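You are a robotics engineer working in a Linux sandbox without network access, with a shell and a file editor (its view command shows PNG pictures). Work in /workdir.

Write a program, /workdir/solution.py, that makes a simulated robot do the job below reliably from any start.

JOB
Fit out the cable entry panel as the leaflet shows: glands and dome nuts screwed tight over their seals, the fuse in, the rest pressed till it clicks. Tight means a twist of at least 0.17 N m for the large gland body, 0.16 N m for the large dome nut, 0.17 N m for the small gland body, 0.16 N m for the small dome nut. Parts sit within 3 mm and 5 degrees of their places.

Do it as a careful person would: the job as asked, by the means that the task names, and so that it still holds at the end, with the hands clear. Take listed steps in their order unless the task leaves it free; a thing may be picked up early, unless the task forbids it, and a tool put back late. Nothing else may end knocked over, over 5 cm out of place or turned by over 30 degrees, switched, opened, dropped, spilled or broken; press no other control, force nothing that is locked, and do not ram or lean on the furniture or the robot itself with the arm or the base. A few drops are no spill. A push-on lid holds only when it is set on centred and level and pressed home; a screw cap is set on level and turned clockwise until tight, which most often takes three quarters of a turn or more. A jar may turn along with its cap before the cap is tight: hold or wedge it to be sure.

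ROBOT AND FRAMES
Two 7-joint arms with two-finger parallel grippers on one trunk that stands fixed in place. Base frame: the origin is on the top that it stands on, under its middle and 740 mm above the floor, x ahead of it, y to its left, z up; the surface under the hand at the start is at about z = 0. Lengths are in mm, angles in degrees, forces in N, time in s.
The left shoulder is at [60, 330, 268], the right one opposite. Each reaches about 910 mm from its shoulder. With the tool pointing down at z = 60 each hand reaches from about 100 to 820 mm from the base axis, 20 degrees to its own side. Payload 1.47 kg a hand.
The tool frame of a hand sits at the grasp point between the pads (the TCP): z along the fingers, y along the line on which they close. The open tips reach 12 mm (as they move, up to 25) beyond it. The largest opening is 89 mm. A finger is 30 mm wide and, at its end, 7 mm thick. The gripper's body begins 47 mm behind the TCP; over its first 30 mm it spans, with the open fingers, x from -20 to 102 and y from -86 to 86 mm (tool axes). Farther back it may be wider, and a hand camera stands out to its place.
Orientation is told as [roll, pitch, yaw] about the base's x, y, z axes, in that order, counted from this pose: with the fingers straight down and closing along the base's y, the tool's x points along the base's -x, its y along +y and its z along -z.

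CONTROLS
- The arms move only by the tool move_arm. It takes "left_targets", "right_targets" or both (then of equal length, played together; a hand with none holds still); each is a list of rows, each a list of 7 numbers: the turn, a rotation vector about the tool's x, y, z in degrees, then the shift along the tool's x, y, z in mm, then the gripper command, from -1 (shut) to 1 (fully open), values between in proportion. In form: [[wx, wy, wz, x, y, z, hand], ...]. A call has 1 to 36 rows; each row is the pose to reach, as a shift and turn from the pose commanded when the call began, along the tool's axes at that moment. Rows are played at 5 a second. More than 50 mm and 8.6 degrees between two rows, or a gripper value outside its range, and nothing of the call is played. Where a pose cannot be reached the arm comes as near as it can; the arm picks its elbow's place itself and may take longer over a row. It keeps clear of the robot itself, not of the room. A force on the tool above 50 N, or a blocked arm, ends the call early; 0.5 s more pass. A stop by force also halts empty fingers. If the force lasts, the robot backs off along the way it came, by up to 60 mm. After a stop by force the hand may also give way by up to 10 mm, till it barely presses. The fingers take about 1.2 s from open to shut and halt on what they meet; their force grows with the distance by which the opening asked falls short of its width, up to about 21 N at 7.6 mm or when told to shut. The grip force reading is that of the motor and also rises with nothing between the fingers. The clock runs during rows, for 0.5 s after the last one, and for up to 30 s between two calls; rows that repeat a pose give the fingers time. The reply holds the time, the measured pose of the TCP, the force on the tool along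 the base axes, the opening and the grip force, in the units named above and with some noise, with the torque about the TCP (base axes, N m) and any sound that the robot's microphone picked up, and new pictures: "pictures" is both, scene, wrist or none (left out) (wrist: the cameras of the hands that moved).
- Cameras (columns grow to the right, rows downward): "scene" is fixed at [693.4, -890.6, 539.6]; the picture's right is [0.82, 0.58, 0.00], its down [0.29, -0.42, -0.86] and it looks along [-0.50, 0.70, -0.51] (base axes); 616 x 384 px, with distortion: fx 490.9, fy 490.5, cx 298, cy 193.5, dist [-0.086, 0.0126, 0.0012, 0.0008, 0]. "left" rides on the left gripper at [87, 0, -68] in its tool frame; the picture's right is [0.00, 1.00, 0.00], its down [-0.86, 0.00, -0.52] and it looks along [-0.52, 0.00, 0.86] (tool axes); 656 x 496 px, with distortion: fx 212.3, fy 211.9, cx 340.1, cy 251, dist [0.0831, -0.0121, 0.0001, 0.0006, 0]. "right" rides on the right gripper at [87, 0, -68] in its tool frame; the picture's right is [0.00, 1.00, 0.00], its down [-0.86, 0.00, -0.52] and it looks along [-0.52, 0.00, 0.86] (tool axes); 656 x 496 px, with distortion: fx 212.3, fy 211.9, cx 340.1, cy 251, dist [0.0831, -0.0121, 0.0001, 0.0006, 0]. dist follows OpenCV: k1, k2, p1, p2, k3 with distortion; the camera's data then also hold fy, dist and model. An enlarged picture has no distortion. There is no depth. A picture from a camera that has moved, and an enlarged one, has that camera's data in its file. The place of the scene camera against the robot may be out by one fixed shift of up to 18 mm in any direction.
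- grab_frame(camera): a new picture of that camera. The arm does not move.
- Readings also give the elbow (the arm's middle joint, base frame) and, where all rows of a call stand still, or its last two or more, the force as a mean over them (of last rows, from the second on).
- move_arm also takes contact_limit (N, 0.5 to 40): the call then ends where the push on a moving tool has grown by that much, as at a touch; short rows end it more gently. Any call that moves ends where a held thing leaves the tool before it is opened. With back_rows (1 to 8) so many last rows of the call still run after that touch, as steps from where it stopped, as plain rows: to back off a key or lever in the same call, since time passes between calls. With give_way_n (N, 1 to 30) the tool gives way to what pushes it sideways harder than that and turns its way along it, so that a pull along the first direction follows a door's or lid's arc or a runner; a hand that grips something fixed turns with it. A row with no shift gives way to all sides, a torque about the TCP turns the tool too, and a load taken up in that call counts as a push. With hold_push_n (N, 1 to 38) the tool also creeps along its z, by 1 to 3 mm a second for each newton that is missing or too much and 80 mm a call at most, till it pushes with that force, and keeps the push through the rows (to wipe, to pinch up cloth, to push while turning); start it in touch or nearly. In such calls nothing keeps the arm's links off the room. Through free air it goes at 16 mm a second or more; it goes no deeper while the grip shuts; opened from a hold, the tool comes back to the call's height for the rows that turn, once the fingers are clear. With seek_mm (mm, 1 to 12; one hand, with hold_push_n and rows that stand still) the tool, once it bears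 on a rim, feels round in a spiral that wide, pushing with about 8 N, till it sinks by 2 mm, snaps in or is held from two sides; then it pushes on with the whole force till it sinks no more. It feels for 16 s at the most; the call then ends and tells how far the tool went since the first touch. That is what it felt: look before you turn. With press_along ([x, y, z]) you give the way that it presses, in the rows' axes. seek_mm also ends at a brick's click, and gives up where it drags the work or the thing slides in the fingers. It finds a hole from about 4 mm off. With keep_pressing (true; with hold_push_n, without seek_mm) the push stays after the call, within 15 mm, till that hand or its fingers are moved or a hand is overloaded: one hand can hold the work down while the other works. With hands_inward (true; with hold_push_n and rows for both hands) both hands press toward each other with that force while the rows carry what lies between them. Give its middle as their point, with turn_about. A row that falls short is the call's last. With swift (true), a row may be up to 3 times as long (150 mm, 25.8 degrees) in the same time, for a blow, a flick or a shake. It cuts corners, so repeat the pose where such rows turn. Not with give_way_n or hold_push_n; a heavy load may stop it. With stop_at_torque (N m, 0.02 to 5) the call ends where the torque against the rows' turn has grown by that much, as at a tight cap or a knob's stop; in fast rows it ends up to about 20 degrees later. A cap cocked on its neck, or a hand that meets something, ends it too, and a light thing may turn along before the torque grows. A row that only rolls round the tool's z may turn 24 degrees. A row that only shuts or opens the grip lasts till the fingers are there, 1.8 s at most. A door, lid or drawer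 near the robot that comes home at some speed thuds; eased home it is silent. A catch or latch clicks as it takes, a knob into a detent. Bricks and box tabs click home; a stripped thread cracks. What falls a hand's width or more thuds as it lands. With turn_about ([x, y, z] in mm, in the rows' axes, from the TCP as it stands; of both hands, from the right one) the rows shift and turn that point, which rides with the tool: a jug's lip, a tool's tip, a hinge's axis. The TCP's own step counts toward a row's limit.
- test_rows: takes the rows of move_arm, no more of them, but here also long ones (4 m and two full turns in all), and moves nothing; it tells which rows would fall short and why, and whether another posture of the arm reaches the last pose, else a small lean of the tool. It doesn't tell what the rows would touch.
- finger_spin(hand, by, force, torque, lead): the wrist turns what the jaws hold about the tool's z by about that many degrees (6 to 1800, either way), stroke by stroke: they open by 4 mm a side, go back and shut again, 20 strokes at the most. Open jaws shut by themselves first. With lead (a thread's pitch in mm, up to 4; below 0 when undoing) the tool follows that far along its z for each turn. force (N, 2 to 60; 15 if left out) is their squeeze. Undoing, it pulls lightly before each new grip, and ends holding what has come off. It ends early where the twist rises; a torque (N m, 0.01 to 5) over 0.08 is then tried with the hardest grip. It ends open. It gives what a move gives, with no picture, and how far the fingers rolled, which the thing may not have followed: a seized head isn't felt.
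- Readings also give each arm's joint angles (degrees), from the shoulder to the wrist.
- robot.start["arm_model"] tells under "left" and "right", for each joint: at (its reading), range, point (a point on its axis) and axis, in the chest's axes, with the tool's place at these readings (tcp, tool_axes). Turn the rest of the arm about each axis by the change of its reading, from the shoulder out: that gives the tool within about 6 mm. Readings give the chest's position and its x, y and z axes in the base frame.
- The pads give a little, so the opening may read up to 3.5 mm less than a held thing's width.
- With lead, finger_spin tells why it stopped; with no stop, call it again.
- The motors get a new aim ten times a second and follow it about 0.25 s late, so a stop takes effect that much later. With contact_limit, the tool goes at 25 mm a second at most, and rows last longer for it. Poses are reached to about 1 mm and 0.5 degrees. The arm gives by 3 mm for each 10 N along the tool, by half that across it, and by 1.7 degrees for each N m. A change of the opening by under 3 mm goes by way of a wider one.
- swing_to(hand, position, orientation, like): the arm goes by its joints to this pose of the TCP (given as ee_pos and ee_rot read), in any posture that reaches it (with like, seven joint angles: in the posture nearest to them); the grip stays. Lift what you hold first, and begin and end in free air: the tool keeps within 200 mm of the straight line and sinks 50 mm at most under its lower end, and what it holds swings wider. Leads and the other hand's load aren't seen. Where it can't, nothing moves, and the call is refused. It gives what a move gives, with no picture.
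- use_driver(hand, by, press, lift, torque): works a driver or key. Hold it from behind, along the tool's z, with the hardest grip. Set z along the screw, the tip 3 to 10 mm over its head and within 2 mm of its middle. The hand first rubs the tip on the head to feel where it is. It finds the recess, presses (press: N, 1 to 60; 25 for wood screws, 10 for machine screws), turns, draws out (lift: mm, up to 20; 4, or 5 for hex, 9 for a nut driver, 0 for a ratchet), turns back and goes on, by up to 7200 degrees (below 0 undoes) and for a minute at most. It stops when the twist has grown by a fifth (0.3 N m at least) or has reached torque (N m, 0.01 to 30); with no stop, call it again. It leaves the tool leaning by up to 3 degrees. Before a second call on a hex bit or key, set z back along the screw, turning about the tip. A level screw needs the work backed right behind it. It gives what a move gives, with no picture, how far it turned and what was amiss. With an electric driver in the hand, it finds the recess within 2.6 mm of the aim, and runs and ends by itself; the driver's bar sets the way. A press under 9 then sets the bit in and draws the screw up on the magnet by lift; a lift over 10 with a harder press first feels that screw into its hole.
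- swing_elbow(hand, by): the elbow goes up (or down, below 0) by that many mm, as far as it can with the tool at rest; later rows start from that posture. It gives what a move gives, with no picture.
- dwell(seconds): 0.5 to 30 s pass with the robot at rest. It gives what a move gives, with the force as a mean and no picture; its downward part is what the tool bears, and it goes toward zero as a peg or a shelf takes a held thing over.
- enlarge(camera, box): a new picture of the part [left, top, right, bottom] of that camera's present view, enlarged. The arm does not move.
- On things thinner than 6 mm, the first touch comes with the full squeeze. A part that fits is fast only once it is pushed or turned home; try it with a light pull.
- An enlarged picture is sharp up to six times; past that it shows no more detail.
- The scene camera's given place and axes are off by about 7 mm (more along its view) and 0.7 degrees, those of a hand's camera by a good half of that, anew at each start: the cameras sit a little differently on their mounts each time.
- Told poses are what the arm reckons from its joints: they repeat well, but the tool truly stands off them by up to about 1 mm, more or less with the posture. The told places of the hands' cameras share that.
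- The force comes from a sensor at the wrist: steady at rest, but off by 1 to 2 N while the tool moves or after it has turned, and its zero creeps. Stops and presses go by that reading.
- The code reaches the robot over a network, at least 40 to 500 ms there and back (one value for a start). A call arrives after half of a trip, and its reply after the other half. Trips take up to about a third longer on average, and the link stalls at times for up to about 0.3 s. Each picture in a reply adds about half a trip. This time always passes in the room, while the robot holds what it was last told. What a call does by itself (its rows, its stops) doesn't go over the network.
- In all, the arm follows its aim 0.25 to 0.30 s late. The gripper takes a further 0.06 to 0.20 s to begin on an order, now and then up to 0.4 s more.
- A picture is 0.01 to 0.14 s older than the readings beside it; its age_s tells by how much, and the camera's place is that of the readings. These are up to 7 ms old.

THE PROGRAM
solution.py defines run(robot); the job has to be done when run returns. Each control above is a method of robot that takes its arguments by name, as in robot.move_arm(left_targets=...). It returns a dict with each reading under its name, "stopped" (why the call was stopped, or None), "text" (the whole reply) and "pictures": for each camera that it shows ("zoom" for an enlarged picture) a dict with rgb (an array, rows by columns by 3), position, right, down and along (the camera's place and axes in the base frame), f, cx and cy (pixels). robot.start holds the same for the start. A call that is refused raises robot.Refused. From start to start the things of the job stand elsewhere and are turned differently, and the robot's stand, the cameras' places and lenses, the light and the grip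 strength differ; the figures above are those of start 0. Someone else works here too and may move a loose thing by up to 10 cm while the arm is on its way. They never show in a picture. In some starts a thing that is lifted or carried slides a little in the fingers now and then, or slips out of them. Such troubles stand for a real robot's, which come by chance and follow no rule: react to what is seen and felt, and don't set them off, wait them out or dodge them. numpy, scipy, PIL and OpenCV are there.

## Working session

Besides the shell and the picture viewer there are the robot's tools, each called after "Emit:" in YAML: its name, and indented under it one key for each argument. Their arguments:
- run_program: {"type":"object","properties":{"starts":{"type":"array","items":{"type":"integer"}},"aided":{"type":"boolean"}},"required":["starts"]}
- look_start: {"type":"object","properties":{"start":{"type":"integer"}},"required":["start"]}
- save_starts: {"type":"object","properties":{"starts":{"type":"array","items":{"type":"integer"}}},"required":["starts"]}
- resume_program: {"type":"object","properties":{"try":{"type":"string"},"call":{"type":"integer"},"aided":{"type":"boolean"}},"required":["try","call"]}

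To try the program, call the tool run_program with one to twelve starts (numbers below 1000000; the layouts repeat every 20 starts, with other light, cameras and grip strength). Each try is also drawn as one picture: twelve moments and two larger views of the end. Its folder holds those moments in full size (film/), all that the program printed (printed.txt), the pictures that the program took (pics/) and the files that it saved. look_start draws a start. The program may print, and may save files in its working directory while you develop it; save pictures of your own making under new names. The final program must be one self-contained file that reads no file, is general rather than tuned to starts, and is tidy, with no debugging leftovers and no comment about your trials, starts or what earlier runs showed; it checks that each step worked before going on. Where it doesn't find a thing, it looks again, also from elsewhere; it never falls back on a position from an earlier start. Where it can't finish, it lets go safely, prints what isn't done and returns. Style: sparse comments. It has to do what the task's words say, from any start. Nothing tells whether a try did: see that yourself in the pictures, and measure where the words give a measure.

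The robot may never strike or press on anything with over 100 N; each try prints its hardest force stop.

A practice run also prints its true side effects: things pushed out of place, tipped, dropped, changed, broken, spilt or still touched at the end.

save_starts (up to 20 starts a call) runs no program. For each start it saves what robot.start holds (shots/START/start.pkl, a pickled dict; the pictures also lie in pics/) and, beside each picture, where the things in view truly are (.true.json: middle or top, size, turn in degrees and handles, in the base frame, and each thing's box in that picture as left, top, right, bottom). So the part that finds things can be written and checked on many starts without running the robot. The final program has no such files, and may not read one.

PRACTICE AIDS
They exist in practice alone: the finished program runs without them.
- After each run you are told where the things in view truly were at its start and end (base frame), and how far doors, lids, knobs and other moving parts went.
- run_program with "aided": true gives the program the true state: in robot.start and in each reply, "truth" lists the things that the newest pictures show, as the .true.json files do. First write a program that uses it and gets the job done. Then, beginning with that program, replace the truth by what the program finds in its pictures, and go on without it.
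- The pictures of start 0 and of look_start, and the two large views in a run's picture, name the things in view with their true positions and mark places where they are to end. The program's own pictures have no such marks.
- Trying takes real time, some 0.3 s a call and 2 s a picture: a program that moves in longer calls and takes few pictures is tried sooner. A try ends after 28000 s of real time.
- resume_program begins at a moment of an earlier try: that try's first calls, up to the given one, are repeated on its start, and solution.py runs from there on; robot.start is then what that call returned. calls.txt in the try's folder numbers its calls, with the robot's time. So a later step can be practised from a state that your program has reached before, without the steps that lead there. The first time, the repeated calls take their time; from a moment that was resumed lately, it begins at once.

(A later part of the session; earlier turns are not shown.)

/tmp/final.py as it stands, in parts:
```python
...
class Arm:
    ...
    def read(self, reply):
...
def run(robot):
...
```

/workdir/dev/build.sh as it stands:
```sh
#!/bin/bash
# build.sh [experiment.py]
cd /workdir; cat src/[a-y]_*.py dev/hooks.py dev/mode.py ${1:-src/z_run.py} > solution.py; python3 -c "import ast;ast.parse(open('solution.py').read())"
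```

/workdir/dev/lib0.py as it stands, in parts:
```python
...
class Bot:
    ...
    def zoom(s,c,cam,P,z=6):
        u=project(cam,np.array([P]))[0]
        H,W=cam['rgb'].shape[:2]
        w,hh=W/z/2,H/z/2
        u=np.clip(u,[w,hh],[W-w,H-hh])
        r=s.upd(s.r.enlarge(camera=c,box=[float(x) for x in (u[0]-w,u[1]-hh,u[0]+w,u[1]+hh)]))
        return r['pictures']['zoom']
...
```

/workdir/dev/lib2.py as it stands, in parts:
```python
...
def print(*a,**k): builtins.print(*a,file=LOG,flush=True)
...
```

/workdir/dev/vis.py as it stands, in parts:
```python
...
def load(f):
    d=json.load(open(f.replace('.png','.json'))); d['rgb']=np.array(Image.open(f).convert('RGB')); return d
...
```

Emit:
run_program:
  starts: [312,313,314,315,316,317,318,319,320,321,322,323]

```text
start 312: the program ran to its end; ended at 715 s after 488 calls; force stops 0; side effects: none; picture: runs/032_start312/film.png
truly, at the start (base frame, mm): red gland seal middle [166.0, 76.0, 11.0], turned -31.0 degrees; blue gland seal middle [112.0, 88.0, 11.0], turned -70.0 degrees; fuse middle [534.0, -232.0, 20.0], turned -44.0 degrees; large gland body middle [113.0, -120.0, 16.0], turned -50.0 degrees; large dome nut middle [300.0, 26.0, 11.0], turned -52.0 degrees; small gland body middle [129.0, 17.0, 16.0], turned -7.0 degrees; small dome nut middle [202.0, 165.0, 11.0], turned -40.0 degrees; mains inlet middle [457.0, -330.0, 14.0], turned -24.0 degrees; green indicator middle [563.0, -260.0, 22.0], turned -44.0 degrees; white grommet middle [389.0, -303.0, 9.0], turned -23.0 degrees; fuse holder middle [506.0, -204.0, 20.0], turned -44.0 degrees; fuse cap middle [521.0, -291.0, 7.0], turned -58.0 degrees; leaflet middle [525.0, 57.0, 133.0], turned -56.0 degrees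; parts block middle [534.0, -232.0, 8.0], turned -44.0 degrees
truly, at the end (base frame, mm): red gland seal middle [234.0, -70.0, 66.0], turned -50.0 degrees; blue gland seal middle [282.0, -117.0, 66.0], turned -116.0 degrees; fuse middle [303.0, -176.0, 50.0], turned -27.0 degrees; large gland body middle [234.0, -70.0, 53.0], turned 56.0 degrees; large dome nut middle [234.0, -70.0, 72.0], turned -176.0 degrees; small gland body middle [281.0, -117.0, 53.0], turned 13.0 degrees; small dome nut middle [281.0, -117.0, 72.0], turned 102.0 degrees; mains inlet middle [376.0, -178.0, 43.0], turned -45.0 degrees; green indicator middle [338.0, -140.0, 43.0], turned -25.0 degrees; white grommet middle [339.0, -215.0, 47.0], turned -61.0 degrees; fuse holder middle [303.0, -175.0, 41.0], turned -27.0 degrees; fuse cap middle [303.0, -175.0, 63.0], turned -25.0 degrees; parts block middle [534.0, -232.0, 8.0], turned -43.0 degrees; leaflet middle [525.0, 57.0, 133.0], turned -56.0 degrees
large gland body: it is no longer where it was seen; trying again
The panel is fitted out.

start 313: the program ran to its end; ended at 709 s after 445 calls; force stops 0; side effects: none; picture: runs/032_start313/film.png
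truly, at the start (base frame, mm): red gland seal middle [269.0, -71.0, 11.0], turned -24.0 degrees; blue gland seal middle [181.0, 100.0, 11.0], turned -77.0 degrees; fuse middle [580.0, -258.0, 20.0], turned -20.0 degrees; large gland body middle [95.0, -197.0, 16.0], turned -9.0 degrees; large dome nut middle [312.0, -32.0, 11.0], turned -31.0 degrees; small gland body middle [58.0, -61.0, 16.0], turned -60.0 degrees; small dome nut middle [208.0, 154.0, 11.0], turned -47.0 degrees; mains inlet middle [293.0, -385.0, 14.0], turned -29.0 degrees; green indicator middle [618.0, -271.0, 22.0], turned -20.0 degrees; white grommet middle [570.0, -401.0, 9.0], turned -66.0 degrees; fuse holder middle [542.0, -244.0, 20.0], turned -20.0 degrees; fuse cap middle [472.0, -182.0, 7.0], turned -81.0 degrees; leaflet middle [464.0, 46.0, 133.0], turned -46.0 degrees; parts block middle [580.0, -258.0, 8.0], turned -20.0 degrees
truly, at the end (base frame, mm): red gland seal middle [234.0, -141.0, 66.0], turned -22.0 degrees; blue gland seal middle [282.0, -188.0, 66.0], turned -120.0 degrees; fuse middle [303.0, -246.0, 50.0], turned -15.0 degrees; large gland body middle [234.0, -141.0, 53.0], turned -13.0 degrees; large dome nut middle [234.0, -141.0, 72.0], turned -128.0 degrees; small gland body middle [281.0, -188.0, 53.0], turned 123.0 degrees; small dome nut middle [281.0, -188.0, 72.0], turned 86.0 degrees; mains inlet middle [376.0, -249.0, 43.0], turned -45.0 degrees; green indicator middle [338.0, -211.0, 43.0], turned 3.0 degrees; white grommet middle [339.0, -286.0, 47.0], turned -87.0 degrees; fuse holder middle [303.0, -246.0, 41.0], turned -15.0 degrees; fuse cap middle [303.0, -246.0, 63.0], turned -77.0 degrees; parts block middle [579.0, -258.0, 8.0], turned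 -20.0 degrees; leaflet middle [464.0, 46.0, 133.0], turned -46.0 degrees
The panel is fitted out.

start 314: the program ran to its end; ended at 892 s after 492 calls; force stops 0; side effects: none; picture: runs/032_start314/film.png
truly, at the start (base frame, mm): red gland seal middle [404.0, 441.0, 11.0], turned -130.0 degrees; blue gland seal middle [459.0, 451.0, 11.0], turned -104.0 degrees; fuse middle [231.0, -9.0, 20.0], turned -122.0 degrees; large gland body middle [295.0, 356.0, 16.0], turned -144.0 degrees; large dome nut middle [486.0, 231.0, 11.0], turned -74.0 degrees; small gland body middle [407.0, 518.0, 16.0], turned -140.0 degrees; small dome nut middle [545.0, 278.0, 11.0], turned -108.0 degrees; mains inlet middle [24.0, 104.0, 14.0], turned -82.0 degrees; green indicator middle [210.0, -43.0, 22.0], turned -122.0 degrees; white grommet middle [140.0, -87.0, 9.0], turned -156.0 degrees; fuse holder middle [253.0, 25.0, 20.0], turned -122.0 degrees; leaflet middle [558.0, 39.0, 133.0], turned -129.0 degrees; parts block middle [231.0, -9.0, 8.0], turned -122.0 degrees
truly, at the end (base frame, mm): red gland seal middle [354.0, 261.0, 66.0], turned -159.0 degrees; fuse middle [249.0, 192.0, 50.0], turned -98.0 degrees; large gland body middle [354.0, 261.0, 53.0], turned 77.0 degrees; large dome nut middle [354.0, 261.0, 72.0], turned 112.0 degrees; small gland body middle [307.0, 214.0, 53.0], turned 5.0 degrees; small dome nut middle [307.0, 214.0, 72.0], turned 30.0 degrees; mains inlet middle [246.0, 119.0, 43.0], turned -135.0 degrees; green indicator middle [284.0, 157.0, 43.0], turned -92.0 degrees; white grommet middle [209.0, 156.0, 47.0], turned -108.0 degrees; fuse holder middle [249.0, 192.0, 41.0], turned -98.0 degrees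; fuse cap middle [249.0, 192.0, 63.0], turned -115.0 degrees; parts block middle [231.0, -8.0, 8.0], turned -122.0 degrees; leaflet middle [558.0, 39.0, 133.0], turned -129.0 degrees
white grommet: it is no longer where it was seen; trying again
The panel is fitted out.

start 315: the program ran to its end; ended at 628 s after 431 calls; force stops 0; side effects: none; picture: runs/032_start315/film.png
truly, at the start (base frame, mm): red gland seal middle [479.0, 306.0, 11.0], turned -164.0 degrees; blue gland seal middle [604.0, 311.0, 11.0], turned -106.0 degrees; fuse middle [244.0, -81.0, 20.0], turned -163.0 degrees; large gland body middle [405.0, 458.0, 16.0], turned -152.0 degrees; large dome nut middle [542.0, 270.0, 11.0], turned -138.0 degrees; small gland body middle [475.0, 406.0, 16.0], turned -129.0 degrees; small dome nut middle [566.0, 447.0, 11.0], turned -93.0 degrees; mains inlet middle [309.0, 46.0, 14.0], turned -69.0 degrees; green indicator middle [206.0, -93.0, 22.0], turned -163.0 degrees; white grommet middle [103.0, 83.0, 9.0], turned -165.0 degrees; fuse holder middle [283.0, -70.0, 20.0], turned -163.0 degrees; fuse cap middle [137.0, -23.0, 7.0], turned -147.0 degrees; leaflet middle [580.0, 55.0, 133.0], turned -139.0 degrees; parts block middle [244.0, -81.0, 8.0], turned -163.0 degrees
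truly, at the end (base frame, mm): red gland seal middle [354.0, 261.0, 66.0], turned -178.0 degrees; blue gland seal middle [307.0, 214.0, 66.0], turned -131.0 degrees; fuse middle [249.0, 192.0, 50.0], turned -139.0 degrees; large gland body middle [354.0, 261.0, 53.0], turned 17.0 degrees; large dome nut middle [354.0, 261.0, 72.0], turned 55.0 degrees; small gland body middle [307.0, 214.0, 53.0], turned 65.0 degrees; small dome nut middle [307.0, 214.0, 72.0], turned 25.0 degrees; mains inlet middle [246.0, 119.0, 43.0], turned -135.0 degrees; green indicator middle [284.0, 157.0, 43.0], turned -127.0 degrees; white grommet middle [209.0, 156.0, 47.0], turned 115.0 degrees; fuse holder middle [249.0, 192.0, 41.0], turned -139.0 degrees; fuse cap middle [249.0, 192.0, 63.0], turned -107.0 degrees; parts block middle [244.0, -80.0, 8.0], turned -163.0 degrees; leaflet middle [580.0, 55.0, 133.0], turned -139.0 degrees
The panel is fitted out.

start 316: the program ran to its end; ended at 652 s after 436 calls; force stops 0; side effects: none; picture: runs/032_start316/film.png
truly, at the start (base frame, mm): red gland seal middle [518.0, 308.0, 11.0], turned -147.0 degrees; blue gland seal middle [415.0, 446.0, 11.0], turned -132.0 degrees; fuse middle [209.0, -55.0, 20.0], turned -103.0 degrees; large gland body middle [314.0, 371.0, 16.0], turned -119.0 degrees; large dome nut middle [540.0, 179.0, 11.0], turned -119.0 degrees; small gland body middle [462.0, 471.0, 16.0], turned -149.0 degrees; small dome nut middle [571.0, 337.0, 11.0], turned -99.0 degrees; mains inlet middle [40.0, 80.0, 14.0], turned -86.0 degrees; green indicator middle [199.0, -94.0, 22.0], turned -103.0 degrees; white grommet middle [104.0, 129.0, 9.0], turned -121.0 degrees; fuse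 holder middle [218.0, -17.0, 20.0], turned -103.0 degrees; fuse cap middle [270.0, 23.0, 7.0], turned -158.0 degrees; leaflet middle [552.0, -41.0, 133.0], turned -139.0 degrees; parts block middle [209.0, -55.0, 8.0], turned -103.0 degrees
truly, at the end (base frame, mm): red gland seal middle [355.0, 261.0, 66.0], turned -161.0 degrees; blue gland seal middle [307.0, 214.0, 66.0], turned -172.0 degrees; large gland body middle [354.0, 261.0, 53.0], turned -163.0 degrees; large dome nut middle [354.0, 261.0, 72.0], turned 115.0 degrees; small gland body middle [307.0, 214.0, 53.0], turned 124.0 degrees; small dome nut middle [307.0, 214.0, 72.0], turned 87.0 degrees; mains inlet middle [246.0, 119.0, 43.0], turned -135.0 degrees; green indicator middle [284.0, 157.0, 43.0], turned -66.0 degrees; white grommet middle [209.0, 156.0, 47.0], turned -139.0 degrees; fuse holder middle [249.0, 192.0, 41.0], turned -80.0 degrees; fuse cap middle [249.0, 192.0, 63.0], turned -133.0 degrees; parts block middle [208.0, -55.0, 8.0], turned -103.0 degrees; leaflet middle [552.0, -41.0, 133.0], turned -139.0 degrees
The panel is fitted out.

start 317: the program ran to its end; ended at 760 s after 463 calls; force stops 0; side effects: none; picture: runs/032_start317/film.png
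truly, at the start (base frame, mm): red gland seal middle [505.0, 182.0, 11.0], turned -143.0 degrees; blue gland seal middle [494.0, 395.0, 11.0], turned -165.0 degrees; large gland body middle [426.0, 400.0, 16.0], turned -152.0 degrees; large dome nut middle [536.0, 242.0, 11.0], turned -94.0 degrees; small gland body middle [416.0, 512.0, 16.0], turned -91.0 degrees; small dome nut middle [604.0, 397.0, 11.0], turned -110.0 degrees; mains inlet middle [115.0, 134.0, 14.0], turned -80.0 degrees; green indicator middle [199.0, -75.0, 22.0], turned -119.0 degrees; white grommet middle [130.0, -22.0, 9.0], turned -142.0 degrees; fuse holder middle [238.0, -5.0, 20.0], turned -119.0 degrees; leaflet middle [519.0, 0.0, 133.0], turned -137.0 degrees; parts block middle [218.0, -40.0, 8.0], turned -119.0 degrees
truly, at the end (base frame, mm): red gland seal middle [354.0, 261.0, 66.0], turned -142.0 degrees; fuse middle [249.0, 193.0, 50.0], turned -93.0 degrees; large gland body middle [354.0, 261.0, 53.0], turned 17.0 degrees; large dome nut middle [354.0, 261.0, 72.0], turned 113.0 degrees; small gland body middle [307.0, 214.0, 53.0], turned 64.0 degrees; small dome nut middle [307.0, 214.0, 72.0], turned 26.0 degrees; mains inlet middle [246.0, 119.0, 43.0], turned -135.0 degrees; green indicator middle [284.0, 157.0, 43.0], turned -81.0 degrees; white grommet middle [209.0, 156.0, 47.0], turned 103.0 degrees; fuse holder middle [249.0, 192.0, 41.0], turned -95.0 degrees; fuse cap middle [249.0, 192.0, 63.0], turned -76.0 degrees; parts block middle [218.0, -39.0, 8.0], turned -118.0 degrees; leaflet middle [519.0, 0.0, 133.0], turned -137.0 degrees
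white grommet: it is no longer where it was seen; trying again
The panel is fitted out.

start 318: the program ran to its end; ended at 705 s after 474 calls; force stops 0; side effects: none; picture: runs/032_start318/film.png
truly, at the start (base frame, mm): red gland seal middle [285.0, 86.0, 11.0], turned -74.0 degrees; blue gland seal middle [242.0, 26.0, 11.0], turned -69.0 degrees; fuse middle [519.0, -166.0, 20.0], turned -52.0 degrees; large gland body middle [80.0, -140.0, 16.0], turned -45.0 degrees; large dome nut middle [300.0, -25.0, 11.0], turned 13.0 degrees; small gland body middle [100.0, -22.0, 16.0], turned -67.0 degrees; small dome nut middle [116.0, 49.0, 11.0], turned -43.0 degrees; mains inlet middle [455.0, -340.0, 14.0], turned -35.0 degrees; green indicator middle [544.0, -198.0, 22.0], turned -52.0 degrees; white grommet middle [417.0, -402.0, 9.0], turned -78.0 degrees; fuse holder middle [494.0, -135.0, 20.0], turned -52.0 degrees; fuse cap middle [484.0, -289.0, 7.0], turned -67.0 degrees; leaflet middle [485.0, 137.0, 133.0], turned -34.0 degrees; parts block middle [519.0, -166.0, 8.0], turned -52.0 degrees
truly, at the end (base frame, mm): red gland seal middle [269.0, -106.0, 66.0], turned -87.0 degrees; blue gland seal middle [317.0, -153.0, 66.0], turned -94.0 degrees; fuse middle [338.0, -211.0, 50.0], turned -49.0 degrees; large gland body middle [269.0, -105.0, 53.0], turned -133.0 degrees; large dome nut middle [269.0, -105.0, 72.0], turned -67.0 degrees; small gland body middle [317.0, -153.0, 53.0], turned -113.0 degrees; small dome nut middle [317.0, -153.0, 72.0], turned -149.0 degrees; mains inlet middle [412.0, -214.0, 43.0], turned -45.0 degrees; green indicator middle [373.0, -175.0, 43.0], turned -40.0 degrees;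 white grommet middle [375.0, -250.0, 47.0], turned 177.0 degrees; fuse holder middle [338.0, -211.0, 41.0], turned -57.0 degrees; fuse cap middle [338.0, -211.0, 63.0], turned -44.0 degrees; parts block middle [518.0, -166.0, 8.0], turned -51.0 degrees; leaflet middle [485.0, 137.0, 133.0], turned -34.0 degrees
small dome nut: it is no longer where it was seen; trying again
The panel is fitted out.

start 319: the program ran to its end; ended at 749 s after 478 calls; force stops 0; side effects: none; picture: runs/032_start319/film.png
truly, at the start (base frame, mm): red gland seal middle [108.0, -30.0, 11.0], turned -61.0 degrees; blue gland seal middle [179.0, 148.0, 11.0], turned -37.0 degrees; fuse middle [551.0, -250.0, 20.0], turned -44.0 degrees; large gland body middle [288.0, 16.0, 16.0], turned -5.0 degrees; large dome nut middle [236.0, 67.0, 11.0], turned -18.0 degrees; small gland body middle [78.0, 80.0, 16.0], turned -34.0 degrees; small dome nut middle [269.0, 163.0, 11.0], turned -38.0 degrees; mains inlet middle [340.0, -305.0, 14.0], turned 7.0 degrees; green indicator middle [579.0, -278.0, 22.0], turned -44.0 degrees; white grommet middle [498.0, -356.0, 9.0], turned -8.0 degrees; fuse holder middle [522.0, -222.0, 20.0], turned -44.0 degrees; fuse cap middle [494.0, -138.0, 7.0], turned -83.0 degrees; leaflet middle [529.0, 63.0, 133.0], turned -48.0 degrees; parts block middle [551.0, -250.0, 8.0], turned -44.0 degrees
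truly, at the end (base frame, mm): red gland seal middle [234.0, -70.0, 66.0], turned -82.0 degrees; blue gland seal middle [282.0, -117.0, 66.0], turned -67.0 degrees; fuse middle [302.0, -176.0, 50.0], turned -26.0 degrees; large gland body middle [234.0, -70.0, 53.0], turned -64.0 degrees; large dome nut middle [234.0, -70.0, 72.0], turned -4.0 degrees; small gland body middle [281.0, -117.0, 53.0], turned -106.0 degrees; small dome nut middle [281.0, -117.0, 72.0], turned 155.0 degrees; mains inlet middle [376.0, -178.0, 43.0], turned -45.0 degrees; green indicator middle [338.0, -140.0, 43.0], turned -13.0 degrees; white grommet middle [339.0, -215.0, 47.0], turned 60.0 degrees; fuse holder middle [303.0, -175.0, 41.0], turned -27.0 degrees; fuse cap middle [303.0, -175.0, 63.0], turned -80.0 degrees; parts block middle [549.0, -251.0, 8.0], turned -44.0 degrees; leaflet middle [529.0, 63.0, 133.0], turned -48.0 degrees
The panel is fitted out.

start 320: the program ran to its end; ended at 690 s after 477 calls; force stops 0; side effects: none; picture: runs/032_start320/film.png
truly, at the start (base frame, mm): red gland seal middle [167.0, -44.0, 11.0], turned -24.0 degrees; blue gland seal middle [214.0, 52.0, 11.0], turned -67.0 degrees; fuse middle [586.0, -307.0, 20.0], turned -41.0 degrees; large gland body middle [21.0, -151.0, 16.0], turned -25.0 degrees; large dome nut middle [297.0, -62.0, 11.0], turned -34.0 degrees; small gland body middle [89.0, -64.0, 16.0], turned -59.0 degrees; small dome nut middle [55.0, 68.0, 11.0], turned -55.0 degrees; mains inlet middle [483.0, -241.0, 14.0], turned -34.0 degrees; green indicator middle [616.0, -333.0, 22.0], turned -41.0 degrees; white grommet middle [386.0, -410.0, 9.0], turned -35.0 degrees; fuse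 holder middle [555.0, -281.0, 20.0], turned -41.0 degrees; fuse cap middle [499.0, -386.0, 7.0], turned -79.0 degrees; leaflet middle [488.0, 20.0, 133.0], turned -42.0 degrees; parts block middle [586.0, -307.0, 8.0], turned -41.0 degrees
truly, at the end (base frame, mm): red gland seal middle [234.0, -141.0, 66.0], turned -52.0 degrees; blue gland seal middle [282.0, -188.0, 66.0], turned -108.0 degrees; fuse middle [303.0, -246.0, 50.0], turned -20.0 degrees; large gland body middle [234.0, -141.0, 53.0], turned 167.0 degrees; large dome nut middle [234.0, -141.0, 72.0], turned -134.0 degrees; small gland body middle [281.0, -188.0, 53.0], turned -117.0 degrees; small dome nut middle [281.0, -188.0, 72.0], turned -157.0 degrees; mains inlet middle [376.0, -249.0, 43.0], turned -45.0 degrees; green indicator middle [338.0, -211.0, 43.0], turned -17.0 degrees; white grommet middle [339.0, -286.0, 47.0], turned -86.0 degrees; fuse holder middle [303.0, -246.0, 41.0], turned -22.0 degrees; fuse cap middle [303.0, -246.0, 63.0], turned -60.0 degrees; leaflet middle [488.0, 20.0, 133.0], turned -42.0 degrees; parts block middle [585.0, -307.0, 8.0], turned -41.0 degrees
small gland body: it is no longer where it was seen; trying again
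The panel is fitted out.

start 321: the program ran to its end; ended at 755 s after 508 calls; force stops 0; side effects: none; picture: runs/032_start321/film.png
truly, at the start (base frame, mm): red gland seal middle [474.0, 365.0, 11.0], turned -161.0 degrees; blue gland seal middle [515.0, 409.0, 11.0], turned -131.0 degrees; large gland body middle [390.0, 447.0, 16.0], turned -116.0 degrees; large dome nut middle [440.0, 196.0, 11.0], turned -76.0 degrees; small gland body middle [434.0, 508.0, 16.0], turned -105.0 degrees; small dome nut middle [447.0, 304.0, 11.0], turned -108.0 degrees; mains inlet middle [51.0, 79.0, 14.0], turned -128.0 degrees; green indicator middle [216.0, -81.0, 22.0], turned -126.0 degrees; white grommet middle [118.0, -87.0, 9.0], turned -117.0 degrees; fuse holder middle [263.0, -16.0, 20.0], turned -126.0 degrees; fuse cap middle [136.0, -17.0, 7.0], turned -109.0 degrees; leaflet middle [553.0, -17.0, 133.0], turned -130.0 degrees; parts block middle [239.0, -48.0, 8.0], turned -126.0 degrees
truly, at the end (base frame, mm): red gland seal middle [354.0, 261.0, 66.0], turned -175.0 degrees; blue gland seal middle [307.0, 214.0, 66.0], turned 177.0 degrees; fuse middle [249.0, 192.0, 50.0], turned -98.0 degrees; large gland body middle [354.0, 261.0, 53.0], turned 77.0 degrees; large dome nut middle [354.0, 261.0, 72.0], turned -129.0 degrees; small gland body middle [307.0, 214.0, 53.0], turned 124.0 degrees; small dome nut middle [307.0, 214.0, 72.0], turned 140.0 degrees; mains inlet middle [246.0, 119.0, 43.0], turned -135.0 degrees; green indicator middle [284.0, 157.0, 43.0], turned -89.0 degrees; white grommet middle [209.0, 156.0, 47.0], turned -139.0 degrees; fuse holder middle [249.0, 192.0, 41.0], turned -102.0 degrees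; fuse cap middle [249.0, 192.0, 63.0], turned -70.0 degrees; parts block middle [239.0, -47.0, 8.0], turned -126.0 degrees; leaflet middle [553.0, -17.0, 133.0], turned -130.0 degrees
blue gland seal: it is no longer where it was seen; trying again
blue gland seal: it slipped out of the fingers; trying again
The panel is fitted out.

start 322: the program ran to its end; ended at 1153 s after 709 calls; force stops 0; side effects: none; picture: runs/032_start322/film.png
truly, at the start (base frame, mm): red gland seal middle [156.0, 31.0, 11.0], turned -75.0 degrees; blue gland seal middle [112.0, 103.0, 11.0], turned -58.0 degrees; fuse middle [507.0, -163.0, 20.0], turned -62.0 degrees; large gland body middle [140.0, -93.0, 16.0], turned -73.0 degrees; large dome nut middle [320.0, 87.0, 11.0], turned 7.0 degrees; small gland body middle [79.0, -54.0, 16.0], turned -43.0 degrees; small dome nut middle [84.0, 47.0, 11.0], turned -1.0 degrees; mains inlet middle [477.0, -320.0, 14.0], turned -10.0 degrees; green indicator middle [526.0, -198.0, 22.0], turned -62.0 degrees; white grommet middle [404.0, -364.0, 9.0], turned -63.0 degrees; fuse holder middle [488.0, -127.0, 20.0], turned -62.0 degrees; fuse cap middle [468.0, -402.0, 7.0], turned -80.0 degrees; leaflet middle [521.0, 99.0, 133.0], turned -47.0 degrees; parts block middle [507.0, -163.0, 8.0], turned -62.0 degrees
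truly, at the end (base frame, mm): red gland seal middle [269.0, -105.0, 66.0], turned -103.0 degrees; blue gland seal middle [316.0, -152.0, 66.0], turned -114.0 degrees; fuse middle [338.0, -211.0, 50.0], turned 7.0 degrees; large gland body middle [269.0, -105.0, 53.0], turned -133.0 degrees; large dome nut middle [269.0, -105.0, 72.0], turned -128.0 degrees; small gland body middle [317.0, -153.0, 53.0], turned 5.0 degrees; small dome nut middle [317.0, -153.0, 72.0], turned -92.0 degrees; mains inlet middle [412.0, -214.0, 43.0], turned -45.0 degrees; green indicator middle [373.0, -175.0, 43.0], turned -50.0 degrees; white grommet middle [375.0, -250.0, 47.0], turned 41.0 degrees; fuse holder middle [338.0, -211.0, 41.0], turned -69.0 degrees; fuse cap middle [338.0, -211.0, 63.0], turned -42.0 degrees; parts block middle [506.0, -163.0, 8.0], turned -61.0 degrees; leaflet middle [521.0, 99.0, 133.0], turned -47.0 degrees
large gland body: it is no longer where it was seen; trying again
fuse: it does not go into its place; trying again
The panel is fitted out.

start 323: the program ran to its end; ended at 793 s after 505 calls; force stops 0; side effects: none; picture: runs/032_start323/film.png
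truly, at the start (base frame, mm): red gland seal middle [159.0, 1.0, 11.0], turned -26.0 degrees; blue gland seal middle [184.0, 57.0, 11.0], turned -58.0 degrees; fuse middle [579.0, -336.0, 20.0], turned -33.0 degrees; large gland body middle [95.0, -70.0, 16.0], turned -24.0 degrees; large dome nut middle [231.0, -9.0, 11.0], turned -48.0 degrees; small gland body middle [29.0, -124.0, 16.0], turned -14.0 degrees; small dome nut middle [274.0, 93.0, 11.0], turned 12.0 degrees; mains inlet middle [340.0, -431.0, 14.0], turned -44.0 degrees; green indicator middle [613.0, -358.0, 22.0], turned -33.0 degrees; white grommet middle [530.0, -380.0, 9.0], turned -60.0 degrees; fuse holder middle [546.0, -314.0, 20.0], turned -33.0 degrees; fuse cap middle [435.0, -356.0, 7.0], turned -23.0 degrees; leaflet middle [505.0, -44.0, 133.0], turned -42.0 degrees; parts block middle [579.0, -336.0, 8.0], turned -33.0 degrees
truly, at the end (base frame, mm): red gland seal middle [234.0, -141.0, 66.0], turned -54.0 degrees; blue gland seal middle [282.0, -188.0, 66.0], turned -100.0 degrees; fuse middle [303.0, -246.0, 50.0], turned -13.0 degrees; large gland body middle [234.0, -141.0, 53.0], turned 47.0 degrees; large dome nut middle [234.0, -141.0, 72.0], turned 169.0 degrees; small gland body middle [281.0, -188.0, 53.0], turned 123.0 degrees; small dome nut middle [281.0, -188.0, 72.0], turned -153.0 degrees; mains inlet middle [376.0, -249.0, 43.0], turned -45.0 degrees; green indicator middle [338.0, -211.0, 43.0], turned -9.0 degrees; white grommet middle [339.0, -286.0, 47.0], turned -82.0 degrees; fuse holder middle [303.0, -246.0, 41.0], turned -12.0 degrees; fuse cap middle [303.0, -246.0, 63.0], turned -4.0 degrees; leaflet middle [505.0, -44.0, 133.0], turned -42.0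 degrees; parts block middle [578.0, -336.0, 8.0], turned -33.0 degrees
large gland body: it slipped out of the fingers; trying again
The panel is fitted out.
```

```bash
cd /workdir; ls runs/032_start322; ls runs/032_start322/pics | grep png | tail -32 | tr '\n' ' '; echo; for s in 314 316 317; do ls runs/032_start$s/pics/*.png | wc -l; done; tail -130 runs/032_start322/calls.txt | awk '{print $1,$2,$4}' | grep -v move_arm | tr '\n' ';' | cut -c1-1200
```

```text
calls.txt
film
film.png
pics
printed.txt
solution.py
570_zoom.png 575_zoom.png 580_zoom.png 584_zoom.png 591_zoom.png 596_zoom.png 600_zoom.png 604_zoom.png 611_zoom.png 616_zoom.png 621_zoom.png 625_zoom.png 632_zoom.png 638_zoom.png 642_zoom.png 646_zoom.png 653_zoom.png 662_zoom.png 670_zoom.png 685_zoom.png 688_zoom.png 691_zoom.png 710_zoom.png 713_zoom.png 716_zoom.png 723_zoom.png 732_zoom.png 736_zoom.png 740_zoom.png 748_zoom.png 753_zoom.png 763_zoom.png 
96
79
86
585 989.9 enlarge;587 991.3 test_rows;589 993.6 enlarge;591 996.2 test_rows;593 997.9 enlarge;598 1003.3 test_rows;600 1006.0 enlarge;608 1017.8 enlarge;616 1029.0 enlarge;624 1041.0 test_rows;629 1050.5 test_rows;631 1052.2 enlarge;632 1052.4 test_rows;634 1054.0 enlarge;635 1055.3 test_rows;637 1057.1 enlarge;642 1063.7 test_rows;644 1067.8 test_rows;646 1070.7 test_rows;652 1082.5 swing_to;653 1082.7 test_rows;655 1085.9 enlarge;656 1086.1 test_rows;658 1087.8 enlarge;659 1089.0 test_rows;661 1090.6 enlarge;666 1095.7 test_rows;668 1098.0 enlarge;677 1114.3 enlarge;679 1115.6 test_rows;681 1118.0 enlarge;683 1119.5 test_rows;685 1121.3 enlarge;690 1127.7 test_rows;692 1130.3 enlarge;697 1136.9 enlarge;707 1149.9 enlarge;
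```

```bash
cd /workdir; ls runs/032_start322/pics | grep png | tail -22 | tr '\n' ' '; python3 - <<'E'
import cv2,numpy as np,glob
fs=sorted(glob.glob('/workdir/runs/032_start322/pics/*zoom.png'))[-19:-3]
ims=[]
for f in fs:
    i=cv2.imread(f); i=cv2.resize(i,(320,242),interpolation=cv2.INTER_AREA); cv2.putText(i,f.split('/')[-1][:3],(3,14),0,.5,(0,255,255),1); ims.append(i)
cv2.imwrite('/workdir/v/a.png',np.vstack([np.hstack(ims[k:k+4]) for k in range(0,16,4)]))
E
```

```text
621_zoom.png 625_zoom.png 632_zoom.png 638_zoom.png 642_zoom.png 646_zoom.png 653_zoom.png 662_zoom.png 670_zoom.png 685_zoom.png 688_zoom.png 691_zoom.png 710_zoom.png 713_zoom.png 716_zoom.png 723_zoom.png 732_zoom.png 736_zoom.png 740_zoom.png 748_zoom.png 753_zoom.png 763_zoom.png 
```

View /workdir/v/a.png

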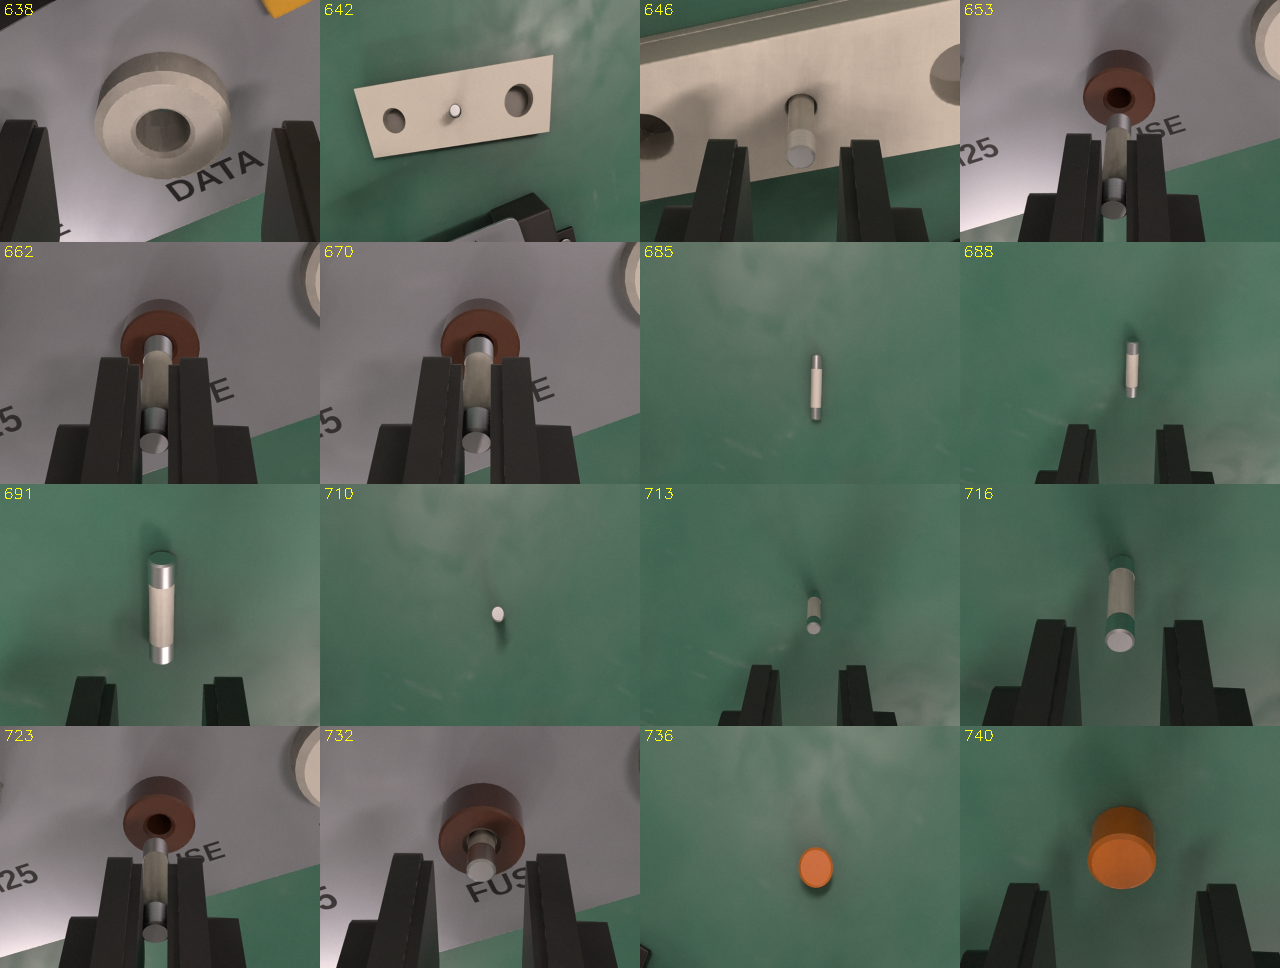

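```bash
cd /workdir; python3 - <<'E'
import cv2,numpy as np,glob
rows=[]
def blue(i):
    b,g,r=[i[...,k].astype(float) for k in range(3)]; return ((b>1.5*r)&(b>1.3*g)&(b>60)).mean()
for s in (314,317):
    fs=sorted(glob.glob(f'/workdir/runs/032_start{s}/pics/*zoom.png')); v=[blue(cv2.imread(f)[150:350,228:428]) for f in fs]
    ks=[k for k,x in enumerate(v) if x>0.01]; rows.append([fs[k] for k in ks[-9:-8]+[ks[3]]+ks[-2:]] if len(ks)>8 else [fs[k] for k in (ks[2],ks[3],ks[-2],ks[-1])])
fs=sorted(glob.glob('/workdir/runs/032_start316/pics/*zoom.png')); rows.append([fs[-6],fs[-3],fs[-2],fs[-1]])
out=[]
for row in rows:
    ims=[]
    for f in row:
        i=cv2.resize(cv2.imread(f),(320,242),interpolation=cv2.INTER_AREA); cv2.putText(i,f.split('/')[-3][-3:]+' '+f.split('/')[-1][:3],(3,14),0,.5,(0,255,255),1); ims.append(i)
    out.append(np.hstack(ims))
cv2.imwrite('/workdir/v/a.png',np.vstack(out))
E
cat dev/x5.py; python3 -c "
import json;print(json.load(open('/workdir/runs/032_start322/pics/000_scene.json'))['position'], json.load(open('/workdir/runs/030_start302/pics/000_scene.json'))['position'])"
```

```text
def run(robot):
    robot = Spy(robot); job = Job(robot); job.choose_arm(); job.get_bearings(); keep('setup', job); arm = job.arm
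    rng = np.random.default_rng(int(abs(arm.mount[0]) * 1e5))
    todo = {PARTS[k].name for k in rng.permutation(12)[:4]}
    carry, survey = job.carry, job.survey
    def bad_carry(part, poses):
        if part.name not in todo: return carry(part, poses)
        todo.discard(part.name); glide, rows = arm.glide, arm.rows
        def bad_rows(poses, opening=None):
            r = rows(poses, opening); arm.rows = rows
            for row in r[min(rng.integers(3, 10), len(r) - 3):]: row[6] = float(min(1, (job.width + 25) / 44.4 - 1))
            return r
        def bad_glide(way):
            arm.glide = glide; arm.rows = bad_rows; ok = glide(way); arm.jaws(0); trace('FORCED', part.name); return ok
        arm.glide = bad_glide
        return carry(part, poses)
    def seen_survey(poses):
        n = DEV['n']; S = []; over = job.overhead
        def overhead(*a):
            v = over(*a); S.append(dict(picture=DEV['last'], hand=tuple(v.hand), opening=arm.opening)); return v
        job.overhead = overhead; out = survey(poses); job.overhead = over
        t = DEV['truth'][job.part.name]; trace('NOW', job.part.name, t['centre'], t['tilt'], job.panel.inverse()(t['centre']).round(), 'seen' if DEV.get('seen', {}).get(job.part.name, 0) > n else 'unseen')
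        pickle.dump(dict(t=DEV['t'], views=S, truth=dict(DEV['truth']), name=job.part.name, fitted=[(p.name, tuple(q)) for p, q in job.fitted]), open('surveys.pkl', 'ab'))
        return out
    job.carry, job.survey = bad_carry, seen_survey
    pickle.dump([dict(rgb=v.rgb.astype(np.uint8), told=tuple(v.told), hand=tuple(v.hand)) for v in job.first_views], open('first.pkl', 'wb'))
    failed = set()
    for part in PARTS:
        if part.hole in failed: continue
        t0 = DEV['t']; forced = part.name in todo
        try: job.fit(part); trace('RESULT ok', part.name, forced, round(DEV['t'] - t0))
        except (Trouble, Setback, robot.Refused) as e:
            trace('RESULT FAIL', part.name, forced, e); failed.add(part.hole); print('FAIL', part.name, e)
            if job.held is not None: arm.jaws(60); job.held = None
            arm.lift(60)
    job.withdraw(); print(job.doubts)
[472.2, -964.8, 466.8] [449.7, -986.7, 410.8]
```

View /workdir/v/a.png

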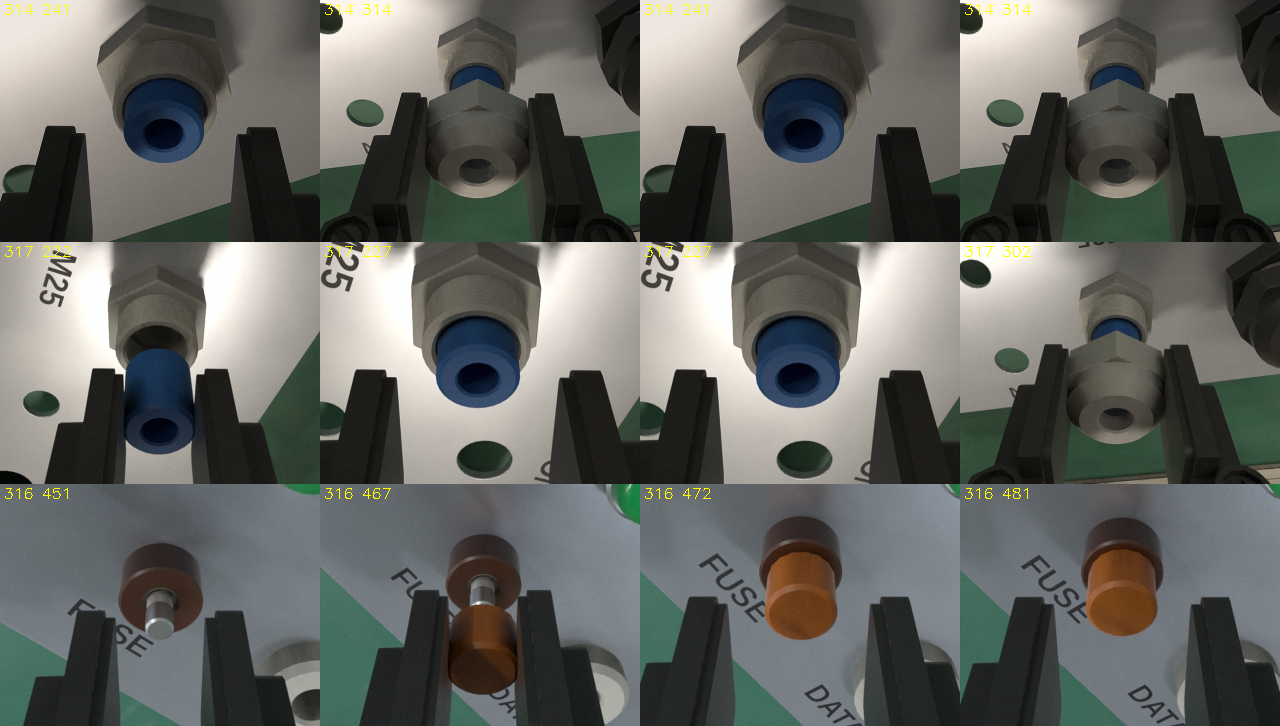

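```bash
cd /workdir; python3 - <<'E'
s=open('dev/x5.py').read()
s=s.replace("    carry, survey = job.carry, job.survey\n","""    if np.allclose(robot.start['pictures']['scene']['position'], [472.2, -964.8, 466.8], atol=0.2): todo = set()
    carry, survey, make_out = job.carry, job.survey, job.make_out
    def seen_make_out(thing, part, standing):
        pickle.dump(dict(t=DEV['t'], fitted=[(p.name, tuple(q)) for p, q in job.fitted], rack=job.rack and tuple(job.rack), things=[(o.foot, o.radius) for o in job.things if o is not thing]), open('states.pkl', 'ab'))
        return make_out(thing, part, standing)
    job.make_out = seen_make_out
""")
s=s.replace("\ndef run(robot):","\ndef print(*a):\n    if str(a[0]).startswith(('FAIL','[')): builtins.print(*a)\ndef run(robot):")
open('dev/x8.py','w').write(s)
E
dev/build.sh dev/x8.py
```

```text
(no output)
```

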